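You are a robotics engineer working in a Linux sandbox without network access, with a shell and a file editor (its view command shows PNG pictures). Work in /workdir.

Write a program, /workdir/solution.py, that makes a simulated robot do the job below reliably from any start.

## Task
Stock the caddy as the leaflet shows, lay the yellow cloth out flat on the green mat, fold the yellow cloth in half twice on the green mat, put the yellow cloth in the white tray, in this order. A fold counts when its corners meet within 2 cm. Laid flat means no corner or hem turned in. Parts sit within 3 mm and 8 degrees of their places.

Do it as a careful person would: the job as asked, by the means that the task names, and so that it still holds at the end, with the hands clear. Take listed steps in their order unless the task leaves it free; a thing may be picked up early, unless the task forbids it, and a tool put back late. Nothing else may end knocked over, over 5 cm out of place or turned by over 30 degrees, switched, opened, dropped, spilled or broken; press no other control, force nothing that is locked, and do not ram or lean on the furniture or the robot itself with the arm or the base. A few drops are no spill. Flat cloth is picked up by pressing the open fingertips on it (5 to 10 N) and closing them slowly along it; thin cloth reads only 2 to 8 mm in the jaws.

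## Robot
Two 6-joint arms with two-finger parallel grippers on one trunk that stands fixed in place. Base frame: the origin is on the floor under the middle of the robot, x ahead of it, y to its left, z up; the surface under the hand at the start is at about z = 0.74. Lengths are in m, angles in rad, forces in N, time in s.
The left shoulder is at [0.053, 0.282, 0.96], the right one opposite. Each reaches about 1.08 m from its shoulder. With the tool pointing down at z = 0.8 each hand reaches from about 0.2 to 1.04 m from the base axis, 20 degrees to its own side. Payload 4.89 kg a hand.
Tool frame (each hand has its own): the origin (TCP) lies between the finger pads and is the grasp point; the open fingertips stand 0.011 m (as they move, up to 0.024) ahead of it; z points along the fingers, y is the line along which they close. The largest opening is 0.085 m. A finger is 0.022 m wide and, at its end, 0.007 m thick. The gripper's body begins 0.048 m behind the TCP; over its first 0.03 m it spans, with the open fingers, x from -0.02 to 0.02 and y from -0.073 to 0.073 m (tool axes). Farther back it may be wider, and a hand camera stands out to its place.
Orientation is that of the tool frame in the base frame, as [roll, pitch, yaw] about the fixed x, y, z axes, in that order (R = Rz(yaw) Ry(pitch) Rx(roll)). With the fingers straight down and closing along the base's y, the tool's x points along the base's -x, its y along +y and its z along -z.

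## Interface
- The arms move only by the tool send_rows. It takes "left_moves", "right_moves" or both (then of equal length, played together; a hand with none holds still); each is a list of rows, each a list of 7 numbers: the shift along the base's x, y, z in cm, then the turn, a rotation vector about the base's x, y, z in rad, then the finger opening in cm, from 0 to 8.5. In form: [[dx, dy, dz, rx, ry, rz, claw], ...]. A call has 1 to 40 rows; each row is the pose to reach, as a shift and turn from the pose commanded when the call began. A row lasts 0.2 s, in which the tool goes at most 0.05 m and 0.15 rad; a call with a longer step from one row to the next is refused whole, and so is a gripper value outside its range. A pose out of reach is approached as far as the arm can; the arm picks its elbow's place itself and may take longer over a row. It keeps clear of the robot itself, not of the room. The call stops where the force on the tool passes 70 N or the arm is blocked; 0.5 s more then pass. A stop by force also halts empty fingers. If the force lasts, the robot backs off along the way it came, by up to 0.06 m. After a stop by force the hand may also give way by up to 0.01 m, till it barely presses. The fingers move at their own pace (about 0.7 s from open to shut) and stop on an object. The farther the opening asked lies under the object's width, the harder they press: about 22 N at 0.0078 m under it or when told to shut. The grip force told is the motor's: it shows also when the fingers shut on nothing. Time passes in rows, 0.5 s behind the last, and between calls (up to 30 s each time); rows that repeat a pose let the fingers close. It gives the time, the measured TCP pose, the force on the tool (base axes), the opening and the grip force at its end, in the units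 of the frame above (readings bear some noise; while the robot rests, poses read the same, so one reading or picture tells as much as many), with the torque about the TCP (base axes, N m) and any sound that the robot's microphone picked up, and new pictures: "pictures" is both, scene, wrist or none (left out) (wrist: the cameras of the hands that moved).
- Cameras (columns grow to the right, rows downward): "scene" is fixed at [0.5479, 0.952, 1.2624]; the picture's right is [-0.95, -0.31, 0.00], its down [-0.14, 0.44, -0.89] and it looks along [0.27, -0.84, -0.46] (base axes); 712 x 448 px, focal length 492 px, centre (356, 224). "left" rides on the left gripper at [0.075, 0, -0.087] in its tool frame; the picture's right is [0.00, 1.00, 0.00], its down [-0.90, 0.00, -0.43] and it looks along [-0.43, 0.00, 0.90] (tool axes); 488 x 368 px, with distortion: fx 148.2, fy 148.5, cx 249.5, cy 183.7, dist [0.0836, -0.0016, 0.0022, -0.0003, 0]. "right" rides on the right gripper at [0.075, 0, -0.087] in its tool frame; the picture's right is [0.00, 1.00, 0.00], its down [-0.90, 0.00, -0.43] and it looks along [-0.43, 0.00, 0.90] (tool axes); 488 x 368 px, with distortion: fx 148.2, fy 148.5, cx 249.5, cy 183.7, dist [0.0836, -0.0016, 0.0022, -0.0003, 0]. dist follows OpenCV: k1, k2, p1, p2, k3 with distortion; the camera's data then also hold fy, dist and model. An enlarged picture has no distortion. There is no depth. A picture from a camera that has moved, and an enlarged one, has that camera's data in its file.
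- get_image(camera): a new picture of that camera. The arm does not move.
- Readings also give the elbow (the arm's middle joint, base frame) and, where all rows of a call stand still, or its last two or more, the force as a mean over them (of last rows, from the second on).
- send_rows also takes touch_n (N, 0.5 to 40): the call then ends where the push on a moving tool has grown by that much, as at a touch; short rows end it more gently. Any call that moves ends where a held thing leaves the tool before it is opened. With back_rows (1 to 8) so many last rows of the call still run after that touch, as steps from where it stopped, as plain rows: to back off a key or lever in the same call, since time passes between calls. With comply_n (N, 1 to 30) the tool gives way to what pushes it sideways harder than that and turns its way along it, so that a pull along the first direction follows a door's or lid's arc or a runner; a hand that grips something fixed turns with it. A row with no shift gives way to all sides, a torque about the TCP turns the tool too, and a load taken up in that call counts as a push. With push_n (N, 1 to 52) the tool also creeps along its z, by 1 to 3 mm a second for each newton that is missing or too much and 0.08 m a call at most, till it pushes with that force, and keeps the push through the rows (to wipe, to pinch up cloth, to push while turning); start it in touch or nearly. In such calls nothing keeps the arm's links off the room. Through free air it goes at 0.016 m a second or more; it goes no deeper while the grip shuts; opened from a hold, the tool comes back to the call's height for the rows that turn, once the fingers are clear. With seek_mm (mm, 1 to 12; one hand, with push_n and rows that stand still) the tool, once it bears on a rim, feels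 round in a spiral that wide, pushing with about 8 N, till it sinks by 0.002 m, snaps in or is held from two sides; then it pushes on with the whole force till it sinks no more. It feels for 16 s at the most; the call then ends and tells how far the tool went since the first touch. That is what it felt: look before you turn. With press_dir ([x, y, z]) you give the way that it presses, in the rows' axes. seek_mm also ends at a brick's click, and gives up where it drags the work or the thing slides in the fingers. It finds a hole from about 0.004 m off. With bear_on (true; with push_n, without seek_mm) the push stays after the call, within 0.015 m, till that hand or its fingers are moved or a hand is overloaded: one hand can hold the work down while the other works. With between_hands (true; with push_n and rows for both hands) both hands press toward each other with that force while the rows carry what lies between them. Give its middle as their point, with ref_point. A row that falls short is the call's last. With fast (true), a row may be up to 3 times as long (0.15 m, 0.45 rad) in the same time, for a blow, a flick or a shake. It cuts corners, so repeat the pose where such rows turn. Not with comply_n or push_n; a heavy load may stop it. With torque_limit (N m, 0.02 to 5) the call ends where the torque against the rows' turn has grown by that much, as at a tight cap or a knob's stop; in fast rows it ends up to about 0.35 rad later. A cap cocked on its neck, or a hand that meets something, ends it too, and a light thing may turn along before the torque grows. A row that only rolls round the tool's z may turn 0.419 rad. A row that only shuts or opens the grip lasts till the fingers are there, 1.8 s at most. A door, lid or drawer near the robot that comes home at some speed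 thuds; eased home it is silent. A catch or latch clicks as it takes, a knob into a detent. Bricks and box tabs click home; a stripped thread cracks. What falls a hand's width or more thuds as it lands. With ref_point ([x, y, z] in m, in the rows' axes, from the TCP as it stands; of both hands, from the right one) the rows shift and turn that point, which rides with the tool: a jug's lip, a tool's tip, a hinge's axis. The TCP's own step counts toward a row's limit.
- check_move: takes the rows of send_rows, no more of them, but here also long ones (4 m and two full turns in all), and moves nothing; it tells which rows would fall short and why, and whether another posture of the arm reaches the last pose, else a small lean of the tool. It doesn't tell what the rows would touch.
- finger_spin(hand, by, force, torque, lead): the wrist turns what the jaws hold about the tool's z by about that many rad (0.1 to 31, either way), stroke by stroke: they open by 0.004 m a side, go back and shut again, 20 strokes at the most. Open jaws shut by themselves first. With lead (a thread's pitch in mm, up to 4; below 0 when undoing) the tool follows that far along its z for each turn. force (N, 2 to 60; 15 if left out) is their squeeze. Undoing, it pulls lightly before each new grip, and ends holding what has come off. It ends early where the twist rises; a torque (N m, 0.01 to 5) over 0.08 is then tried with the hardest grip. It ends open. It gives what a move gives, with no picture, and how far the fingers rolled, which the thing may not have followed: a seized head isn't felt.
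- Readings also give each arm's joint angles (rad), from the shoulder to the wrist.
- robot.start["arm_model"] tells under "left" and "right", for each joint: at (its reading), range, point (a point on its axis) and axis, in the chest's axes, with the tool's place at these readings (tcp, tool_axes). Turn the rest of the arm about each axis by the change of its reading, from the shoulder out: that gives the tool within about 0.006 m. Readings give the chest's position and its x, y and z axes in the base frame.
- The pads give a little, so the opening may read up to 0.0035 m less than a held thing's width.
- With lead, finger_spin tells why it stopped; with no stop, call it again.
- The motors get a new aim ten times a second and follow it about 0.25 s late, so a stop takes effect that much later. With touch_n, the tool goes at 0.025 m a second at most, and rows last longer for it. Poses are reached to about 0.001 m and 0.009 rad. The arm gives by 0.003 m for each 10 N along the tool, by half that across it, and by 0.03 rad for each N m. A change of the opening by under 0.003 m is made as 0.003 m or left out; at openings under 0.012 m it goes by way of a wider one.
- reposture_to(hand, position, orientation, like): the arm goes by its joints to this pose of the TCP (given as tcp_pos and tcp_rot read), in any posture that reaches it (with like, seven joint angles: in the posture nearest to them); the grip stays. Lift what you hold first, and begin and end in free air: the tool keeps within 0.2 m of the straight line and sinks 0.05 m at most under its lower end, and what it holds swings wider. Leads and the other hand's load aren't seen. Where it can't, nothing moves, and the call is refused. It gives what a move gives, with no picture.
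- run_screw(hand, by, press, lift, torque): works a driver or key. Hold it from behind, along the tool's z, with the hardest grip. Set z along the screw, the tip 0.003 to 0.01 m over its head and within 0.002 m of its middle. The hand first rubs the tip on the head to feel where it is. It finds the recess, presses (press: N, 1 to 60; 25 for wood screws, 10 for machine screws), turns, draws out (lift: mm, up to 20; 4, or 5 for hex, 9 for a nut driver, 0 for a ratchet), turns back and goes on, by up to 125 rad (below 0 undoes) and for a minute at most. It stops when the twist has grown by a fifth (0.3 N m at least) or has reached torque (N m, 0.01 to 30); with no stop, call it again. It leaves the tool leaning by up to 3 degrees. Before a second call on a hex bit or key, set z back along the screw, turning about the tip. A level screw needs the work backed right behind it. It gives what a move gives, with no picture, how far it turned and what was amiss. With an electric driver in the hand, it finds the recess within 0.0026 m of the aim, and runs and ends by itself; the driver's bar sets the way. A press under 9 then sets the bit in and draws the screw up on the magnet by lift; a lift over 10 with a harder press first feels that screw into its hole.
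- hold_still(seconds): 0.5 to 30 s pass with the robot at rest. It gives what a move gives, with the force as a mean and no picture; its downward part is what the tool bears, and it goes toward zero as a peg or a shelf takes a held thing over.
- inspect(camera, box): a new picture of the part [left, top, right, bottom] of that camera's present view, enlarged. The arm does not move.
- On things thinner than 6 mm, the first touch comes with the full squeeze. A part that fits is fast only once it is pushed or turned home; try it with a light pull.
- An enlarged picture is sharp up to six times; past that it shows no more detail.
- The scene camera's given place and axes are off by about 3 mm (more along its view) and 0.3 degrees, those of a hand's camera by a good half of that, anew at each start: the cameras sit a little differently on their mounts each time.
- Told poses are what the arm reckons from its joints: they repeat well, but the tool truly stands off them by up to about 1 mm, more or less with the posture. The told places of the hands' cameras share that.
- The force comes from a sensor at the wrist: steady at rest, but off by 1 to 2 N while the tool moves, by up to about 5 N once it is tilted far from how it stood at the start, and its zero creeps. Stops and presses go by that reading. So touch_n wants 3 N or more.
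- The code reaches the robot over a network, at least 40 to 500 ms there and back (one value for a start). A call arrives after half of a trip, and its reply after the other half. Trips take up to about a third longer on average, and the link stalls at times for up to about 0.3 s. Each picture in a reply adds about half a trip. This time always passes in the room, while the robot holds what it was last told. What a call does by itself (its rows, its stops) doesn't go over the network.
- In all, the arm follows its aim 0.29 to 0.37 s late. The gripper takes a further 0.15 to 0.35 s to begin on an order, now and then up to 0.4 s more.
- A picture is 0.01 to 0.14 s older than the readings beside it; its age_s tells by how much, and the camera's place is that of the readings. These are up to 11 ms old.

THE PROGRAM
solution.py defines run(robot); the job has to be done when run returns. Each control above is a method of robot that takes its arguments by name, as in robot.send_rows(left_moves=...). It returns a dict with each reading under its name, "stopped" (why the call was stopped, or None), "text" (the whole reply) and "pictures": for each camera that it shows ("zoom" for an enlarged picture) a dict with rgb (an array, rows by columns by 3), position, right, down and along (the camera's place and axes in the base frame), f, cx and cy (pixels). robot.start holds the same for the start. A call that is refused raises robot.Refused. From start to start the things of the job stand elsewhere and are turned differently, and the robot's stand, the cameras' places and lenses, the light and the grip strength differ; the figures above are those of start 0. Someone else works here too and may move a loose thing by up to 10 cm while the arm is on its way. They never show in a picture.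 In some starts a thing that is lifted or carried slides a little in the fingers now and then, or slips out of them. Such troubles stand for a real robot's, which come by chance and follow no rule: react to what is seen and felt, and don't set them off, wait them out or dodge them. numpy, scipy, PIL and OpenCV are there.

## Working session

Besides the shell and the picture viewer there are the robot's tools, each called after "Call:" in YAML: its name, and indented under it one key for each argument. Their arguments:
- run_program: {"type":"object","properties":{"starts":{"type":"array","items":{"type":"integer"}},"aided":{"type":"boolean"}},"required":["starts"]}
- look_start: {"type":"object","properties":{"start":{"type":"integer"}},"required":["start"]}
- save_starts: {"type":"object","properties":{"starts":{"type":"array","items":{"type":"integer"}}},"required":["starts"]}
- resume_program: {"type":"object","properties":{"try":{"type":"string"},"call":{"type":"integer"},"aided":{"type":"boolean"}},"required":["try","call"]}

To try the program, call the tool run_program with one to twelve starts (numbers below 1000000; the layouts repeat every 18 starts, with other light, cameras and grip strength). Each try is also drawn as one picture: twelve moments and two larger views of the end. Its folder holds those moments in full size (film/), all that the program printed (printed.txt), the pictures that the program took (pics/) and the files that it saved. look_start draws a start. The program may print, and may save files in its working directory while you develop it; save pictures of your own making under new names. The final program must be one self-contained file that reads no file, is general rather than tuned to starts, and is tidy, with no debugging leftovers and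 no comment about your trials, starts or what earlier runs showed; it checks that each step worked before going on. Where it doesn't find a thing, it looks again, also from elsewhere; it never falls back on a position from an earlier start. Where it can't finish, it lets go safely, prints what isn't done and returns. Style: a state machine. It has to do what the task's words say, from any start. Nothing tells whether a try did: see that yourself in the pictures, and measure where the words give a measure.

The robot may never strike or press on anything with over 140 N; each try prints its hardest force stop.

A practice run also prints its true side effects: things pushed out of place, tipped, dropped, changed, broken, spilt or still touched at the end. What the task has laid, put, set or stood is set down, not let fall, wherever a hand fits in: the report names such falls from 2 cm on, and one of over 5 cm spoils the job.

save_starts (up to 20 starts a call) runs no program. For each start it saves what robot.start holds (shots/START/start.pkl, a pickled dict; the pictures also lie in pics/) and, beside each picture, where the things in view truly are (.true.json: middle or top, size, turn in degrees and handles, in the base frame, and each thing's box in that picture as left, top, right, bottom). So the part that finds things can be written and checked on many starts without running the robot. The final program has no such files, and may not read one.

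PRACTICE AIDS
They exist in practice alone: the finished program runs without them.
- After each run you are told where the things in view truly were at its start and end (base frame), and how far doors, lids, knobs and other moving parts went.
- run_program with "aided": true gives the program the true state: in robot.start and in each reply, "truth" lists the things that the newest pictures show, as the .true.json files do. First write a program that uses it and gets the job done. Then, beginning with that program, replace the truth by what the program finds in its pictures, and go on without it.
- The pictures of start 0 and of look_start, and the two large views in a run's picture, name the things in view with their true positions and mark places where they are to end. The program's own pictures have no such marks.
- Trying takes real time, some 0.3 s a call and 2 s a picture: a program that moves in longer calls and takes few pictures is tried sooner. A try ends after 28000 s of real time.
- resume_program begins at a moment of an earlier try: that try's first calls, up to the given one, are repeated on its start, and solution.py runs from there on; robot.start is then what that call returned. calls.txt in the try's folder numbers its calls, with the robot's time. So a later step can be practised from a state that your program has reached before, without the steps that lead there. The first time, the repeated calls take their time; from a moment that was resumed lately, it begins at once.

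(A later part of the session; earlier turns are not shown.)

```bash
cd /workdir && cat src/cloth.py
```

```text
class ClothWork:
    """The states in which the cloth is spread, folded and put away. Each one returns the next.

    A pinch from above creases a corner for good, so corners are taken only where they overhang the bench's edge.
    """

    CROSSING = {"left": -0.04, "right": -0.14}      # how far to the other side each hand is free to go
    TRAIL = heading(-0.35)      # the way in which the cloth is first drawn over the edge

    def __init__(self, rig):
        self.rig, self.hands = rig, Hands(rig)
        self.mat = self.edge = self.tray = self.sheet = self.creased = None
        self.trail_yaw, self.pinches, self.pulled, self.done = 0.0, 0, False, 0

    def missing(self):
        return ["laying the cloth out flat", "folding it twice", "putting it in the tray"][self.done:]

    def begin(self):
        """Finds the mat, the bench's edge and the tray."""
        hands = self.hands
        hands.go(right=[hands.park("right")])
        for x, y in ((0.78, 0.0), (0.84, -0.08), (0.74, 0.1)):
            view = hands.look("left", vec(x, y, 1.07), 0.1, (x - 0.22, y - 0.27), (x + 0.3, y + 0.27), "mat")
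            found = find_mat(view, self.rig.palette["left"])
            if found:
                break
        else:
            raise Failure("the mat doesn't show")
        self.mat, self.edge = found
        hands.wall = self.mat[1] - 0.55
        log('BENCH', self.mat, self.edge, true_thing(self.rig, 'green mat'))  #dbg
        hands.go(left=[hands.park("left")])
        self.find_tray()
        return self.pick_up

    def find_tray(self):
        guess = self.tray.middle if self.tray else self.mat + (0.17, -0.33)
        for offset in ((0, 0), (0.05, -0.08), (-0.08, 0.08)):
            low, high = guess + offset - 0.25, guess + offset + 0.25
            view = self.hands.look("right", at(guess + offset - (0.09, 0), 1.0), 0.35, low, high, "findtray")
            tray = Tray(view, self.rig.palette["right"], low, high)
            log('TRAY', tray.score, tray.middle, tray.yaw, true_thing(self.rig, 'white tray'))  #dbg
            if tray.score > 0.45:
                self.tray = tray
                return
        raise Failure("the tray doesn't show")

    def find_cloth(self):
        """The cloth's outline from close above, wherever it lies beside the caddy."""
        low, high = (self.edge - 0.08, self.mat[1] - 0.7), self.mat + (0.35, 0.22)
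        for y in (-0.22, -0.42, 0.0):
            try:
                place = vec(self.edge + 0.15, self.mat[1] + y, 1.1)
                points = self.hands.outline("right", place, 0.15, low, high, "seek").points
                near, far = points.min(0) - 0.04, points.max(0) + 0.04
                return self.hands.outline("right", at((near + far) / 2 - (0.04, 0), 1.0), 0.2, near, far, "heap")
            except Failure as why:
                trouble = why
        raise trouble

    def hem_spots(self, outline):
        """Spots on a hem a little way from a corner, as (flaw, place, yaw, bearing of the farthest corner)."""
        for corner in outline.corners():
            for way in (1, -1):
                for distance in (80, 70, 60):
                    point, along, _ = outline.line(corner.index, way, distance - 24, distance + 25)
                    inward, yaw = way * across(along), wrap(bearing(along) - QUARTER, math.pi)
                    point = point + (0.013 + 0.004 * (self.pinches % 3)) * inward
                    fingers = point + np.outer((-0.036, 0.036), along)
                    if (fingers[:, 0].min() > self.edge + 0.006 and self.tray.outside(fingers).min() > 0.02
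                            and point[1] > self.hands.wall + 0.105
                            and self.hands.least_lean("right", at(point, MAT_Z + 0.08), tool(yaw))[0] == 0):
                        rough = outline.line(corner.index, way, 5, distance + 20)[2]
                        away = 0 if self.creased is None else length(corner.tip - self.creased)
                        yield (corner.flaw + rough / 0.001 - distance / 30 - away / 0.02, point, yaw,
                               bearing(0.75 * along + inward))

    def pick_up(self):
        """Pinches a hem near a corner: hung from there, the cloth has one corner lowest and another next."""
        outline = self.find_cloth()
        middle = math.inf, outline.middle, 0.0, math.pi
        flaw, point, yaw, farthest = min([*self.hem_spots(outline), middle], key=lambda spot: spot[0])
        flips = [y for y in (yaw, wrap(yaw + math.pi)) if abs(y) < 2.6]
        yaw = min(flips, key=lambda y: abs(wrap(y + bearing(-self.TRAIL) - farthest - 0.5)))
        log('HEM', flaw, point, yaw, farthest, outline.corners())  #dbg
        self.pinches += 1
        self.hands.pinch(right=(point, yaw))
        self.pinches, self.creased = 0, None
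        self.trail_yaw = wrap(yaw + bearing(-self.TRAIL) - farthest)
        return self.first_corner

    def take_corner(self, holder, taker, y, least):
        """Pulls the cloth until its trailing corner just overhangs, and takes that with the other hand.

        Tells whether it did: the corner has to lie open, and at least `least` from the holding hand.
        """
        hands, side = self.hands, SIDES[taker]
        held = side * hands.tip(holder)[1]

        def pull(distance):
            way = unit(hands.tip(holder)[:2] - tip)
            goal = hands.tip(holder) + at(way, 0) * distance / max(way[0], 0.6)
            hands.go(**{holder: [(goal, self.rig.rot(holder))]}, step=0.02)

        for _ in range(12):
            place = vec(self.edge - 0.09, side * max(side * y + 0.02, min(held + 0.1, -0.02)), 0.87)
            outline = hands.outline(taker, place, 0.35, (self.edge - 0.13, y - 0.18), (self.edge + 0.1, y + 0.18), "trail" + taker)
            tip = outline.points[outline.points[:, 0].argmin()]
            overhang, y = self.edge - tip[0], tip[1]
            log('overhang', overhang, y)  #dbg
            if overhang < 0.046:
                break
            pull(max(0.6 * (overhang - 0.04), 0.006))
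        corner = min(outline.corners(), key=lambda corner: length(corner.tip - tip))
        log('CORNER', corner, length(corner.tip - hands.tip(holder)[:2]))  #dbg
        distance = length(corner.tip - hands.tip(holder)[:2])
        if distance < least - 0.06:
            raise Failure("the cloth hangs bunched")
        if abs(corner.angle - QUARTER) > 0.45 or corner.blunt > 0.006:
            pull(0.045)         # the bench's edge opens a tip that is turned under
            return False
        y = corner.tip[1]
        if not 0.022 < self.edge - corner.tip[0] < 0.053 or distance < least or side * y < min(self.CROSSING[taker], held):
            return False
        body = outline.points[outline.points[:, 0] < self.edge - 0.006, 1].mean()
        hands.take_overhang(self.edge, comb=max(overhang - 0.034, 0),
                            **{taker: (y + np.clip(body - y, -0.006, 0.006), QUARTER)})
        return True

    def first_corner(self):
        """Trails the hanging cloth over the bench's edge, where the left hand takes its last corner."""
        hands = self.hands
        start = vec(self.edge - 0.06, 0.1)
        hands.go(right=[(at(hands.tip("right"), 1.1), tool(hands.yaw["right"]))])
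        for twist in (0.0, 0.9, -0.9, 1.8, -1.8):
            hands.go(right=hands.swivel("right", at(start + 0.14 * self.TRAIL, 1.16), wrap(self.trail_yaw + twist)))
            marks = ((0, 1.16), (0, 0.97), (0.2, 0.8), (0.27, 0.775))
            hands.go(right=[(at(start + run * self.TRAIL, z), tool(hands.yaw["right"])) for run, z in marks], step=0.035)
            if self.take_corner("right", "left", start[1] - 0.04, SIDE):
                return self.second_corner
            hands.go(left=[hands.park("left")])
        raise Failure("no corner trails open")

    def second_corner(self):
        """Stretches the cloth from the pinch to that corner and trails it again: a corner next to it comes last."""
        hands = self.hands
        middle, turned = hands.join()
        hands.span -= 0.02
        hands.yaw = {"left": 0.0, "right": max(hands.yaw["right"] - turned, -hands.YAW_LIMIT)}
        hands.pair((middle, 0.1, 0), turned=turned)

        def mark(x, height, lean=0.0):
            return vec(self.edge + x, self.mat[1] - 0.08), height, lean

        hands.pair(mark(0.08, 0.29), turned=turned / 2)
        hands.stretch(mark(0.08, 0.29), 0.4)
        log('SPAN PC', hands.span); hands.side('hangCP')  #dbg
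        depth = SIDE ** 2 / max(hands.span + 0.025, SIDE + 0.005)
        hands.pair(mark(-0.07, 0.29), mark(-0.07, 0.08), mark(0.05, 0.06), mark(depth - 0.12, 0.02, -0.3), step=0.035)
        y = hands.tip("left")[1] - math.sqrt(SIDE ** 2 - depth ** 2)
        hands.release("right", opening=0.03)
        if not self.take_corner("left", "right", y, 0.7 * SIDE):
            raise Failure("the second corner doesn't trail open")
        return self.third_corner

    def lift_hem(self, taker, inward):
        """Lifts the two corners that are held, and tells whether they are the ends of a hem."""
        hands = self.hands
        lifts = {hand: [(hands.tip(hand) + 0.07 * UP, self.rig.rot(hand))] for hand in HANDS}
        lifts[taker] = [(hands.tip(taker) + (0.03, 0, 0.07), leaned(tool(QUARTER), (1, 0), 0.6))]
        hands.go(**lifts)
        _, turned = hands.join()
        hands.span = min(hands.span - 0.02, 0.225)
        middle = vec(self.edge + 0.11, self.mat[1] - 0.03)
        hands.pair((middle, 0.2, 0), turned=turned / 2, inward=inward)
        taut = hands.stretch((middle, 0.33, 0), SIDE, inward=inward)
        log('SPAN', hands.span, taut); hands.side('hang' + taker)  #dbg
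        hands.span -= 0.007
        return taut and hands.span > SIDE - 0.065

    def third_corner(self):
        """The first corner may be twisted by now, so the left hand changes it for the one under the second."""
        hands, slant = self.hands, -0.6
        self.lift_hem("right", 0.35)
        way, goal = heading(slant), vec(self.edge - 0.035, self.mat[1] - 0.03)
        marks = ((-0.1, 0.33, 0), (-0.05, 0.27, 0), (0.1, 0.12, 0), (0.23, 0.03, -0.2))
        hands.pair(*[(goal + run * way + across(way) * hands.span / 2, height, lean) for run, height, lean in marks],
                   turned=slant, step=0.035)
        hands.release("left", opening=0.03)
        if not self.take_corner("right", "left", goal[1], 0.75 * SIDE):
            raise Failure("the third corner doesn't trail open")
        hands.yaw["right"] = -QUARTER
        return self.lay_out

    def lay_out(self):
        """Lifts the cloth by that hem and lays it on the mat, from the far side to the near."""
        hands, inward = self.hands, 0.5
        if not self.lift_hem("left", inward):
            raise Failure("the hands don't hold the two ends of a hem")

        def mark(x, height, lean):
            return self.mat + (x, 0), height, lean

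        hands.pair(mark(0.02, 0.33, 0.3), mark(0.18, 0.315, 0.6), inward=inward, step=0.03, hold=3)
        hands.pair(mark(0.17, 0.28, 0.6), mark(0.02, 0.135, 0.6), mark(-0.09, 0.03, 0.8), mark(-0.135, 0.014, 0.9),
                   inward=inward, step=0.035)
        for h in HANDS: hands.close(h, 'laid')  #dbg
        hands.release(*HANDS)
        return self.check_flat

    def mat_outline(self, tag=""):
        hands = self.hands
        hands.go(right=[hands.park("right")])
        low, high = (self.edge - 0.06, self.mat[1] - 0.24), self.mat + 0.21
        place = at(self.mat - (0.02, 0), 1.04)
        points = hands.outline("left", place, 0.1, low, high).points
        return hands.outline("left", place, 0.1, points.min(0) - 0.02, points.max(0) + 0.02, tag)

    def measure(self, width, depth, tag=""):
        """Looks at the cloth on the mat, which has to be a clean sheet within these limits along y and x."""
        self.sheet = sheet = Sheet(self.mat_outline(tag))
        truth(self.rig, tag); log('SHEET', sheet)  #dbg
        low, high = np.transpose([width, depth] * 2)
        if np.any(sheet.lengths < low) or np.any(sheet.lengths > high) or sheet.rough > 0.003:
            raise Failure("the cloth doesn't lie as it should")
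        return sheet

    def check_flat(self):
        sheet = self.measure((0.28, 0.31), (0.28, 0.31), "flat")
        if np.any(np.abs([*sheet.corner.values()] - self.mat) > MAT_HALF + 0.003):
            raise Failure("the cloth lies partly off the mat")
        if sheet.creased is not None:
            self.creased = sheet.creased
            raise Failure("a corner is turned in")
        self.done = 1
        return self.fold_once

    def fold_once(self):
        """Lifts the cloth by its middle line and lays it doubled, one end just over the bench's edge."""
        hands, corner = self.hands, self.sheet.corner
        ends = {hand: (corner[1, side] + corner[-1, side]) / 2 for hand, side in SIDES.items()}
        line = unit(ends["left"] - ends["right"])
        yaw = -QUARTER
        hands.go(**{hand: [(at(ends[hand], 0.9), tool(yaw))] for hand in HANDS})
        hands.pinch(**{hand: (ends[hand] - side * 0.013 * line, yaw + bearing(line) - QUARTER)
                       for hand, side in SIDES.items()})
        middle, _ = hands.join()
        hands.yaw = {hand: yaw for hand in HANDS}
        hands.span -= 0.005
        hands.stretch((middle - (0.02, 0), 0.18, 0), SIDE - 0.01, inward=0)
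        log('SPAN F', hands.span)  #dbg

        def mark(y, height, lean):
            return vec(self.edge + SIDE / 2 - 0.022, self.mat[1] - y), height, lean

        hands.pair(mark(0.0, 0.18, 0), turned=-yaw / 2, inward=0)
        hands.pair(mark(-0.11, 0.17, 0.2), turned=-yaw, inward=0, hold=2)
        hands.pair(mark(-0.1, 0.125, 0.3), mark(0.0, 0.035, 0.6), mark(0.04, 0.016, 0.7),
                   turned=-yaw, inward=0, step=0.025)
        hands.release(*HANDS)
        hands.pair(mark(0.0, 0.2, 0), turned=-yaw / 2, inward=0)
        return self.fold_twice

    def fold_twice(self):
        """Takes the overhanging end, both layers, and carries it over onto the far end."""
        hands = self.hands
        corner = self.measure((0.137, 0.158), (0.28, 0.312), "fold1").corner
        near, far = ([corner[end, side] for side in (1, -1)] for end in (-1, 1))
        overhang = self.edge - np.array(near)[:, 0]
        log('OVER', overhang)  #dbg
        if overhang.min() < 0.011 or overhang.max() > 0.036:
            raise Failure("the fold's end doesn't overhang as it should")
        hands.go(left=[(vec(self.edge - 0.05, near[0][1] + 0.08, 0.9), tool())])
        hands.take_overhang(self.edge, 0.15, **{hand: (corner[-1, side][1] - side * 0.015, -side * QUARTER)
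                                                for hand, side in SIDES.items()})
        start = hands.join()[0]
        turned = sum(bearing(left - right) - QUARTER for left, right in (near, far))
        goal = np.mean(far, 0) - (0.0105 + overhang.mean(), 0)
        for share, height, lean in ((0.13, 0.08, 0.8), (0.4, 0.125, 0.3), (0.68, 0.115, -0.1), (0.89, 0.05, -0.15)):
            hands.pair((start + share * (goal - start), height, lean), turned=share * turned, inward=0.15, step=0.02)
        hands.pair((goal, 0.012, -0.1), turned=turned, inward=0.15, step=0.02, hold=1)
        hands.go(**{h: [(hands.tip(h) + (0.008, 0, 0), self.rig.rot(h), 0.018)] for h in HANDS}, hold=1)
        hands.go(**{h: [(hands.tip(h) + away, self.rig.rot(h)) for away in ((0.025, 0, 0), (0.03, 0, 0.07))]
                    for h in HANDS}, step=0.01)
        return self.check_folds

    def tow_marks(self):
        """The places and heights that lead over the tray's corner, and the hand's lean at the last of them."""
        tray = self.tray
        diagonal, nearer = (heading(tray.yaw - QUARTER / 2 - veer) for veer in (0, np.clip(tray.yaw, 0, 0.2)))
        marks = [at(tray.middle + run, TRAY_Z + height) for run, height in (
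            (-0.19 * diagonal, 0.035), (-0.15 * diagonal, 0.045), (-0.06 * diagonal, 0.045), (0 * diagonal, 0.04),
            (0.055 * nearer, 0.025), (0.078 * nearer, 0.011))]
        return marks, self.hands.least_lean("right", marks[-1], tool(bearing(nearer)))[0]

    def pull_tray(self):
        """Draws the tray a little nearer by its front wall."""
        hands, tray = self.hands, self.tray
        ahead, rot = heading(tray.yaw), tool(tray.yaw)
        spot = tray.middle - (TRAY_HALF - 0.035) * ahead
        hands.go(right=[(at(spot, z), rot, 0.07) for z in (0.84, RIM_Z + 0.01)])
        rot = self.rig.rot("right")
        hands.go(right=[(at(spot, TRAY_Z + 0.004), rot)], touch_n=10)
        hands.go(right=[(at(spot - 0.055 * ahead, TRAY_Z + 0.004), rot)], touch_n=20)
        hands.go(right=[(at(spot - 0.04 * ahead, z), rot) for z in (TRAY_Z + 0.006, 0.84)])
        self.pulled = True
        self.find_tray()

    def check_folds(self):
        self.measure((0.137, 0.165), (0.137, 0.157), "fold2")
        self.done = 2
        self.hands.go(left=[self.hands.park("left")])
        self.find_tray()
        if self.tow_marks()[1] > 0.6 and not self.pulled:
            self.pull_tray()
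        return self.put_away

    def put_away(self):
        """Tows the folded cloth into the tray by the corner at which its outer layer wraps the others."""
        hands, corner = self.hands, self.sheet.corner
        behind = unit(corner[1, 1] - corner[-1, -1])
        spot, rot = corner[-1, -1] + 0.026 * behind, tool(bearing(-behind))

        def low(height, opening):
            return at(spot, MAT_Z + height) - rot[:, 2] * fingertip(opening), rot, opening

        hands.move(right=[low(0.1, 0.08), low(0.05, 0.08), low(0.002, 0.08)], hold=1)
        for opening in (0.06, 0.04, 0.025, 0.012, 0, 0):
            hands.move(right=[low(0.0015, opening)], hold=1)
        hands.close('right', 'towgrip'); log('TOWGRIP', self.rig.width('right'), self.tow_marks()[1]); truth(self.rig, 'grip')  #dbg
        if self.rig.width("right") < 0.0028:
            raise Failure("missed the folded cloth")
        marks = self.tow_marks()[0]
        marks.insert(0, at(spot + 0.02 * unit(unit(marks[0][:2] - spot) - behind), MAT_Z + 0.017))
        path, here, trailer = [], at(spot, MAT_Z), spot + 0.06 * behind
        for mark in marks:
            for place in np.linspace(here, mark, math.ceil(length(mark - here) / 0.014) + 1)[1:]:
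                ahead = unit(place[:2] - trailer)
                trailer = place[:2] - 0.06 * ahead
                path.append((place, tool(bearing(ahead))))
            here = mark
        hands.go(right=path, swing=0.1)
        hands.side('tow', ['right']); truth(self.rig, 'tow')  #dbg
        hands.release("right", opening=0.026)
        hands.side('let', ['right']); truth(self.rig, 'let')  #dbg
        ridge, rot = marks[-1] - 0.012 * at(ahead, 0), tool(bearing(across(ahead)))
        hands.go(right=[(ridge + 0.07 * UP, rot, 0.0), (ridge + 0.035 * UP, rot)], hold=1)
        self.rig.move(right=[hands.pose("right", ridge, rot)], touch_n=6)
        hands.side('pat', ['right']); truth(self.rig, 'pat')  #dbg
        hands.go(right=[(ridge + 0.09 * UP, rot)])
        return self.check_tray

    def check_tray(self):
        hands = self.hands
        self.find_tray()
        middle = self.tray.middle
        outline = hands.outline("right", at(middle - (0.09, 0), 0.95), 0.35, middle - 0.2, middle + 0.2, "tray")
        truth(self.rig, 'tray'); log('INTRAY', self.tray.outside(outline.points).max(), outline.area, cv2.minAreaRect(np.float32(outline.points))[1])  #dbg
        if self.tray.outside(outline.points).max() > 0.012:
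            raise Failure("the cloth hangs out of the tray")
        self.done = 3
        hands.go(right=[hands.park("right")])
        return None

    def recover(self):
        """Trails what is still held out on the mat and clears the hands away."""
        hands, rig, self.done = self.hands, self.rig, 0
        holder = next((hand for hand in ("right", "left") if hands.holds(hand)), None)
        for hand in HANDS:
            if hand != holder:
                rig.move(**{hand: [(None, None, max(rig.grip[hand], 0.03))]}, hold=1)
            if hands.tip(hand)[2] < 0.85:
                back = rig.pos(hand) - (0.04, 0, 0) * rig.rot(hand)[:, 2]
                rig.move(**{hand: [(back, None, None), (back + 0.1 * UP, None, None)]})
        for hand in HANDS:
            if hand != holder:
                aside = vec(self.edge - 0.06, np.clip(hands.tip(hand)[1] + SIDES[hand] * 0.1, -0.4, 0.4), 0.96)
                hands.go(**{hand: [(aside, tool()), hands.park(hand)]})
        if holder:
            marks = ((-0.13, 1.14), (-0.13, 1.06), (0.1, 0.8), (0.17, 0.765))
            way = [(vec(self.edge + 0.17, self.mat[1] - 0.03 + SIDES[holder] * y, z), tool()) for y, z in marks]
            hands.go(**{holder: [(at(hands.tip(holder), 1.1), tool()), *way]}, step=0.035)
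            hands.release(holder, opening=0.03)
            hands.go(**{holder: [hands.park(holder)]})
        return self.pick_up if self.tray else self.begin
```

```bash
cd /workdir && cat src/hands.py
```

```text
# ---------------------------------------------------------------- handling cloth

class Hands:
    """The moves by which the hands handle cloth. Places are those of the fingertips."""

    LAYER = 0.0008          # jaws that read more than this hold cloth
    YAW_LIMIT = 2.1

    def __init__(self, rig):
        self.rig = rig
        self.yaw = {hand: 0.0 for hand in HANDS}
        self.span = 0.0
        self.wall = -math.inf       # the least y that a forearm may go to

    def tip(self, hand):
        return self.rig.pos(hand) + TIP * self.rig.rot(hand)[:, 2]

    def holds(self, hand):
        return self.rig.grip[hand] == 0 and self.rig.width(hand) > self.LAYER

    def least_lean(self, hand, tip, rot):
        """How far the hand has to lean outward from `rot` to reach `tip`, and the orientation it then has."""
        for angle in np.arange(0, 1.0, 0.02):
            tilted = leaned(rot, (tip - self.rig.shoulder[hand])[:2], angle)
            if self.rig.reaches(hand, tip - TIP * tilted[:, 2], tilted):
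                return angle, tilted
        return math.inf, rot

    def pose(self, hand, tip, rot, opening=None):
        rot, rig = self.least_lean(hand, tip, rot)[1], self.rig
        for _ in range(25):
            if rig.shoulder[hand][1] + rig.wrist(hand, tip - TIP * rot[:, 2], rot)[0][1] < self.wall:
                rot = leaned(rot, (0, -1), 0.02)
        return tip - TIP * rot[:, 2], rot, opening

    def move(self, **orders):
        """Rig.move, which fails where a hand is stopped, falls short or loses its cloth."""
        holders = [hand for hand in HANDS if self.holds(hand)]
        stop = self.rig.move(**orders)
        if stop:
            raise Failure(stop)
        for hand in HANDS:
            if hand in holders and self.rig.grip[hand] == 0 and not self.holds(hand):
                raise Failure(f"the cloth slipped from the {hand} hand")
            goal = orders[hand][-1][0] if hand in orders else None
            if goal is not None and length(goal - self.rig.pos(hand)) > 0.012:
                raise Failure(f"the {hand} hand fell short")

    def go(self, **orders):
        """Takes left= and right= lists of (place, orientation[, opening])."""
        for hand in HANDS:
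            if hand in orders:
                orders[hand] = [self.pose(hand, *mark) for mark in orders[hand]]
        self.move(**orders)

    def swivel(self, hand, place, yaw, opening=None):
        """Marks that take an upright hand to a place and a yaw, turning by way of the front."""
        start, before = self.tip(hand), self.yaw[hand]
        self.yaw[hand] = yaw = float(np.clip(yaw, -self.YAW_LIMIT, self.YAW_LIMIT))
        return [((start + place) / 2, tool((before + yaw) / 2), opening), (place, tool(yaw))]

    def park(self, hand):
        self.yaw[hand] = 0.0
        return resting_place(hand), tool(), OPEN

    def look(self, hand, place, pitch, low, high, tag=""):
        self.yaw[hand] = 0.0
        self.go(**{hand: [(place, tool(0, pitch), OPEN)]}, hold=1)
        view = self.rig.zoom(hand, box_points(low, high, MAT_Z), tag)
        truth(self.rig)  #dbg
        return view

    def outline(self, hand, place, pitch, low, high, tag=""):
        chart = Chart(self.look(hand, place, pitch, low, high, tag), low, high, MAT_Z + 0.001)
        return Outline(chart, self.rig.palette[hand])

    def pinch(self, **spots):
        """Presses open fingertips on the cloth at each (place, yaw) and closes them, which raises a ridge."""
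        opening, ways = 0.048, {}
        for hand, (point, yaw) in spots.items():
            ways[hand] = [(at(point, MAT_Z + height), tool(yaw), opening) for height in (0.08, 0.03, 0.009)]
            self.yaw[hand] = yaw
        self.go(**ways)
        for widths in ([opening] * 5, [0.6 * opening] * 2, [0.3 * opening] * 2, [0, 0]):
            for _ in range(3):
                if not self.rig.move(**{hand: [(None, None, width) for width in widths] for hand in spots},
                                     grip_step=0.009, push_n=8, press_dir=DOWN):
                    break
                widths = widths[-1:] * 2
        self.go(**{hand: [(self.tip(hand) + 0.025 * UP, self.rig.rot(hand))] for hand in spots}, step=0.013)
        log('PINCH', {h: self.rig.width(h) for h in spots})  #dbg
        if any(self.rig.width(hand) < 0.0018 for hand in spots):
            raise Failure("the pinch raised no ridge")

    def unfurl(self, hand, corner, outward):
        """Sweeps the fingertips just over the cloth toward a curled corner, and pats that down."""
        rot = tool(wrap(bearing(outward), math.pi))

        def mark(run, height):
            return self.pose(hand, at(corner + run * outward, MAT_Z + height), rot, 0.0)

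        self.move(**{hand: [mark(-0.055, 0.12), mark(-0.055, 0.012)]})
        self.rig.move(**{hand: [mark(-0.05, 0.0035), mark(-0.012, 0.0035), mark(-0.008, -0.002)]}, step=0.006, touch_n=5)
        self.move(**{hand: [mark(-0.008, 0.12)]})

    def take_overhang(self, edge, splay=0.0, comb=0.0, **spots):
        """Grips the cloth by its faces where it overhangs the bench's edge, at each (y, yaw).

        The jaws draw back by `comb` as they close, which straightens a curled tip.
        """
        def orientation(hand, lean):
            return turn(-SIDES[hand] * splay * UP) @ leaned(tool(self.yaw[hand]), (1, 0), lean)

        def pose(hand, lean, gap, z, opening):
            rot = orientation(hand, lean)
            lower_tip = vec(edge - 0.005 - gap - 0.011 * splay, spots[hand][0], z)
            return lower_tip + rot[:, 1] * np.sign(rot[2, 1]) * opening / 2 - rot[:, 2] * fingertip(opening), rot, opening

        def lower_finger(*marks, **options):
            self.move(**{hand: [pose(hand, lean, *mark) for mark in marks] for hand in spots}, **options)

        self.yaw.update({hand: yaw for hand, (_, yaw) in spots.items()})
        lean = next((lean for lean in (1.45, 1.35, 1.25) if len(spots) == 1 and all(
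            self.rig.reaches(hand, *pose(hand, lean, 0.05, 0.69, 0.065)[:2]) for hand in spots)), 1.1)
        self.go(**{hand: [(vec(edge - 0.06, y + SIDES[hand] * 0.2 * splay, 0.82), orientation(hand, 0.7), 0.065)]
                   for hand, (y, _) in spots.items()})
        lower_finger((0.05, 0.75, 0.065), (0.045, 0.693, 0.065), (0, 0.693, 0.065))
        for h in spots: self.close(h, 'under')  #dbg
        lower_finger((0, 0.717, 0.06), (0.45 * comb, 0.732, 0.055), step=0.01, hold=1)
        lower_finger((0.7 * comb, 0.738, 0.03), (0.9 * comb, TABLE_Z, 0.012), hold=1)
        lower_finger((comb, 0.741, 0.0), hold=2)
        for h in spots: self.close(h, 'grip')  #dbg
        lower_finger((0, 0.77, 0.0))
        log('EDGE', {h: self.rig.width(h) for h in spots}, lean, comb)  #dbg
        if not all(self.holds(hand) for hand in spots):
            raise Failure("missed the overhanging cloth")

    def join(self):
        """Takes the hands as a pair; gives their middle, and how far their line is turned from the y axis."""
        left, right = (self.tip(hand)[:2] for hand in HANDS)
        self.span = length(left - right)
        return (left + right) / 2, wrap(bearing(left - right) - QUARTER)

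    def pair(self, *marks, turned=0.0, inward=0.35, **options):
        """Carries the pair through marks of (middle, height over the mat, lean), fingers swung `inward`."""
        spin = turn(turned * UP)
        self.go(**{hand: [(at(middle, MAT_Z + height) + spin @ vec(0, side * self.span / 2, 0),
                           spin @ leaned(leaned(tool(self.yaw[hand]), (0, -side), inward), (1, 0), lean))
                          for middle, height, lean in marks] for hand, side in SIDES.items()}, **options)

    def stretch(self, mark, limit, **posture):
        """Parts the pair until the cloth between them pulls; tells whether it did within `limit`."""
        def tension():
            self.pair(mark, hold=2, **posture)
            return (self.rig.force("right") - self.rig.force("left")) @ unit(self.tip("left") - self.tip("right")) / 2

        slack = tension()
        while self.span < limit:
            self.span += 0.007
            if tension() - slack > 1.5:
                return True
        return False

    def release(self, *hands, opening=0.02):
        """Opens the fingers and draws them back and up."""
        self.move(**{hand: [(None, None, opening)] for hand in hands}, hold=1)
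        back = {hand: self.tip(hand) - self.rig.rot(hand)[:, 2] * (0.04, 0.04, 0.018) for hand in hands}
        self.go(**{hand: [(back[hand] + lift * UP, self.rig.rot(hand)) for lift in (0, 0.08)] for hand in hands})

    def close(self, hand, tag):  #dbg
        t = self.tip(hand)  #dbg
        self.rig.zoom(hand, box_points(t[:2] - 0.04, t[:2] + 0.04, t[2] - 0.03, t[2] + 0.03), tag); truth(self.rig)  #dbg
    def side(self, tag, hands=HANDS):  #dbg
        t = np.mean([self.tip(h) for h in hands], 0)  #dbg
        self.rig.zoom('scene', box_points(t[:2] - 0.2, t[:2] + 0.2, 0.7, t[2] + 0.03), tag); truth(self.rig)  #dbg
def truth(rig, tag=None):  #dbg
    c = true_thing(rig, 'yellow cloth')  #dbg
    if c:  #dbg
        p = np.array(c['own_corners']); d = sorted(round(1000 * length(p[i] - p[j])) for i in range(4) for j in range(i))  #dbg
        log('RES ' + tag if tag else '   cloth', d, c['own_corners'], c['lies_open'], c['top_z'])  #dbg
```

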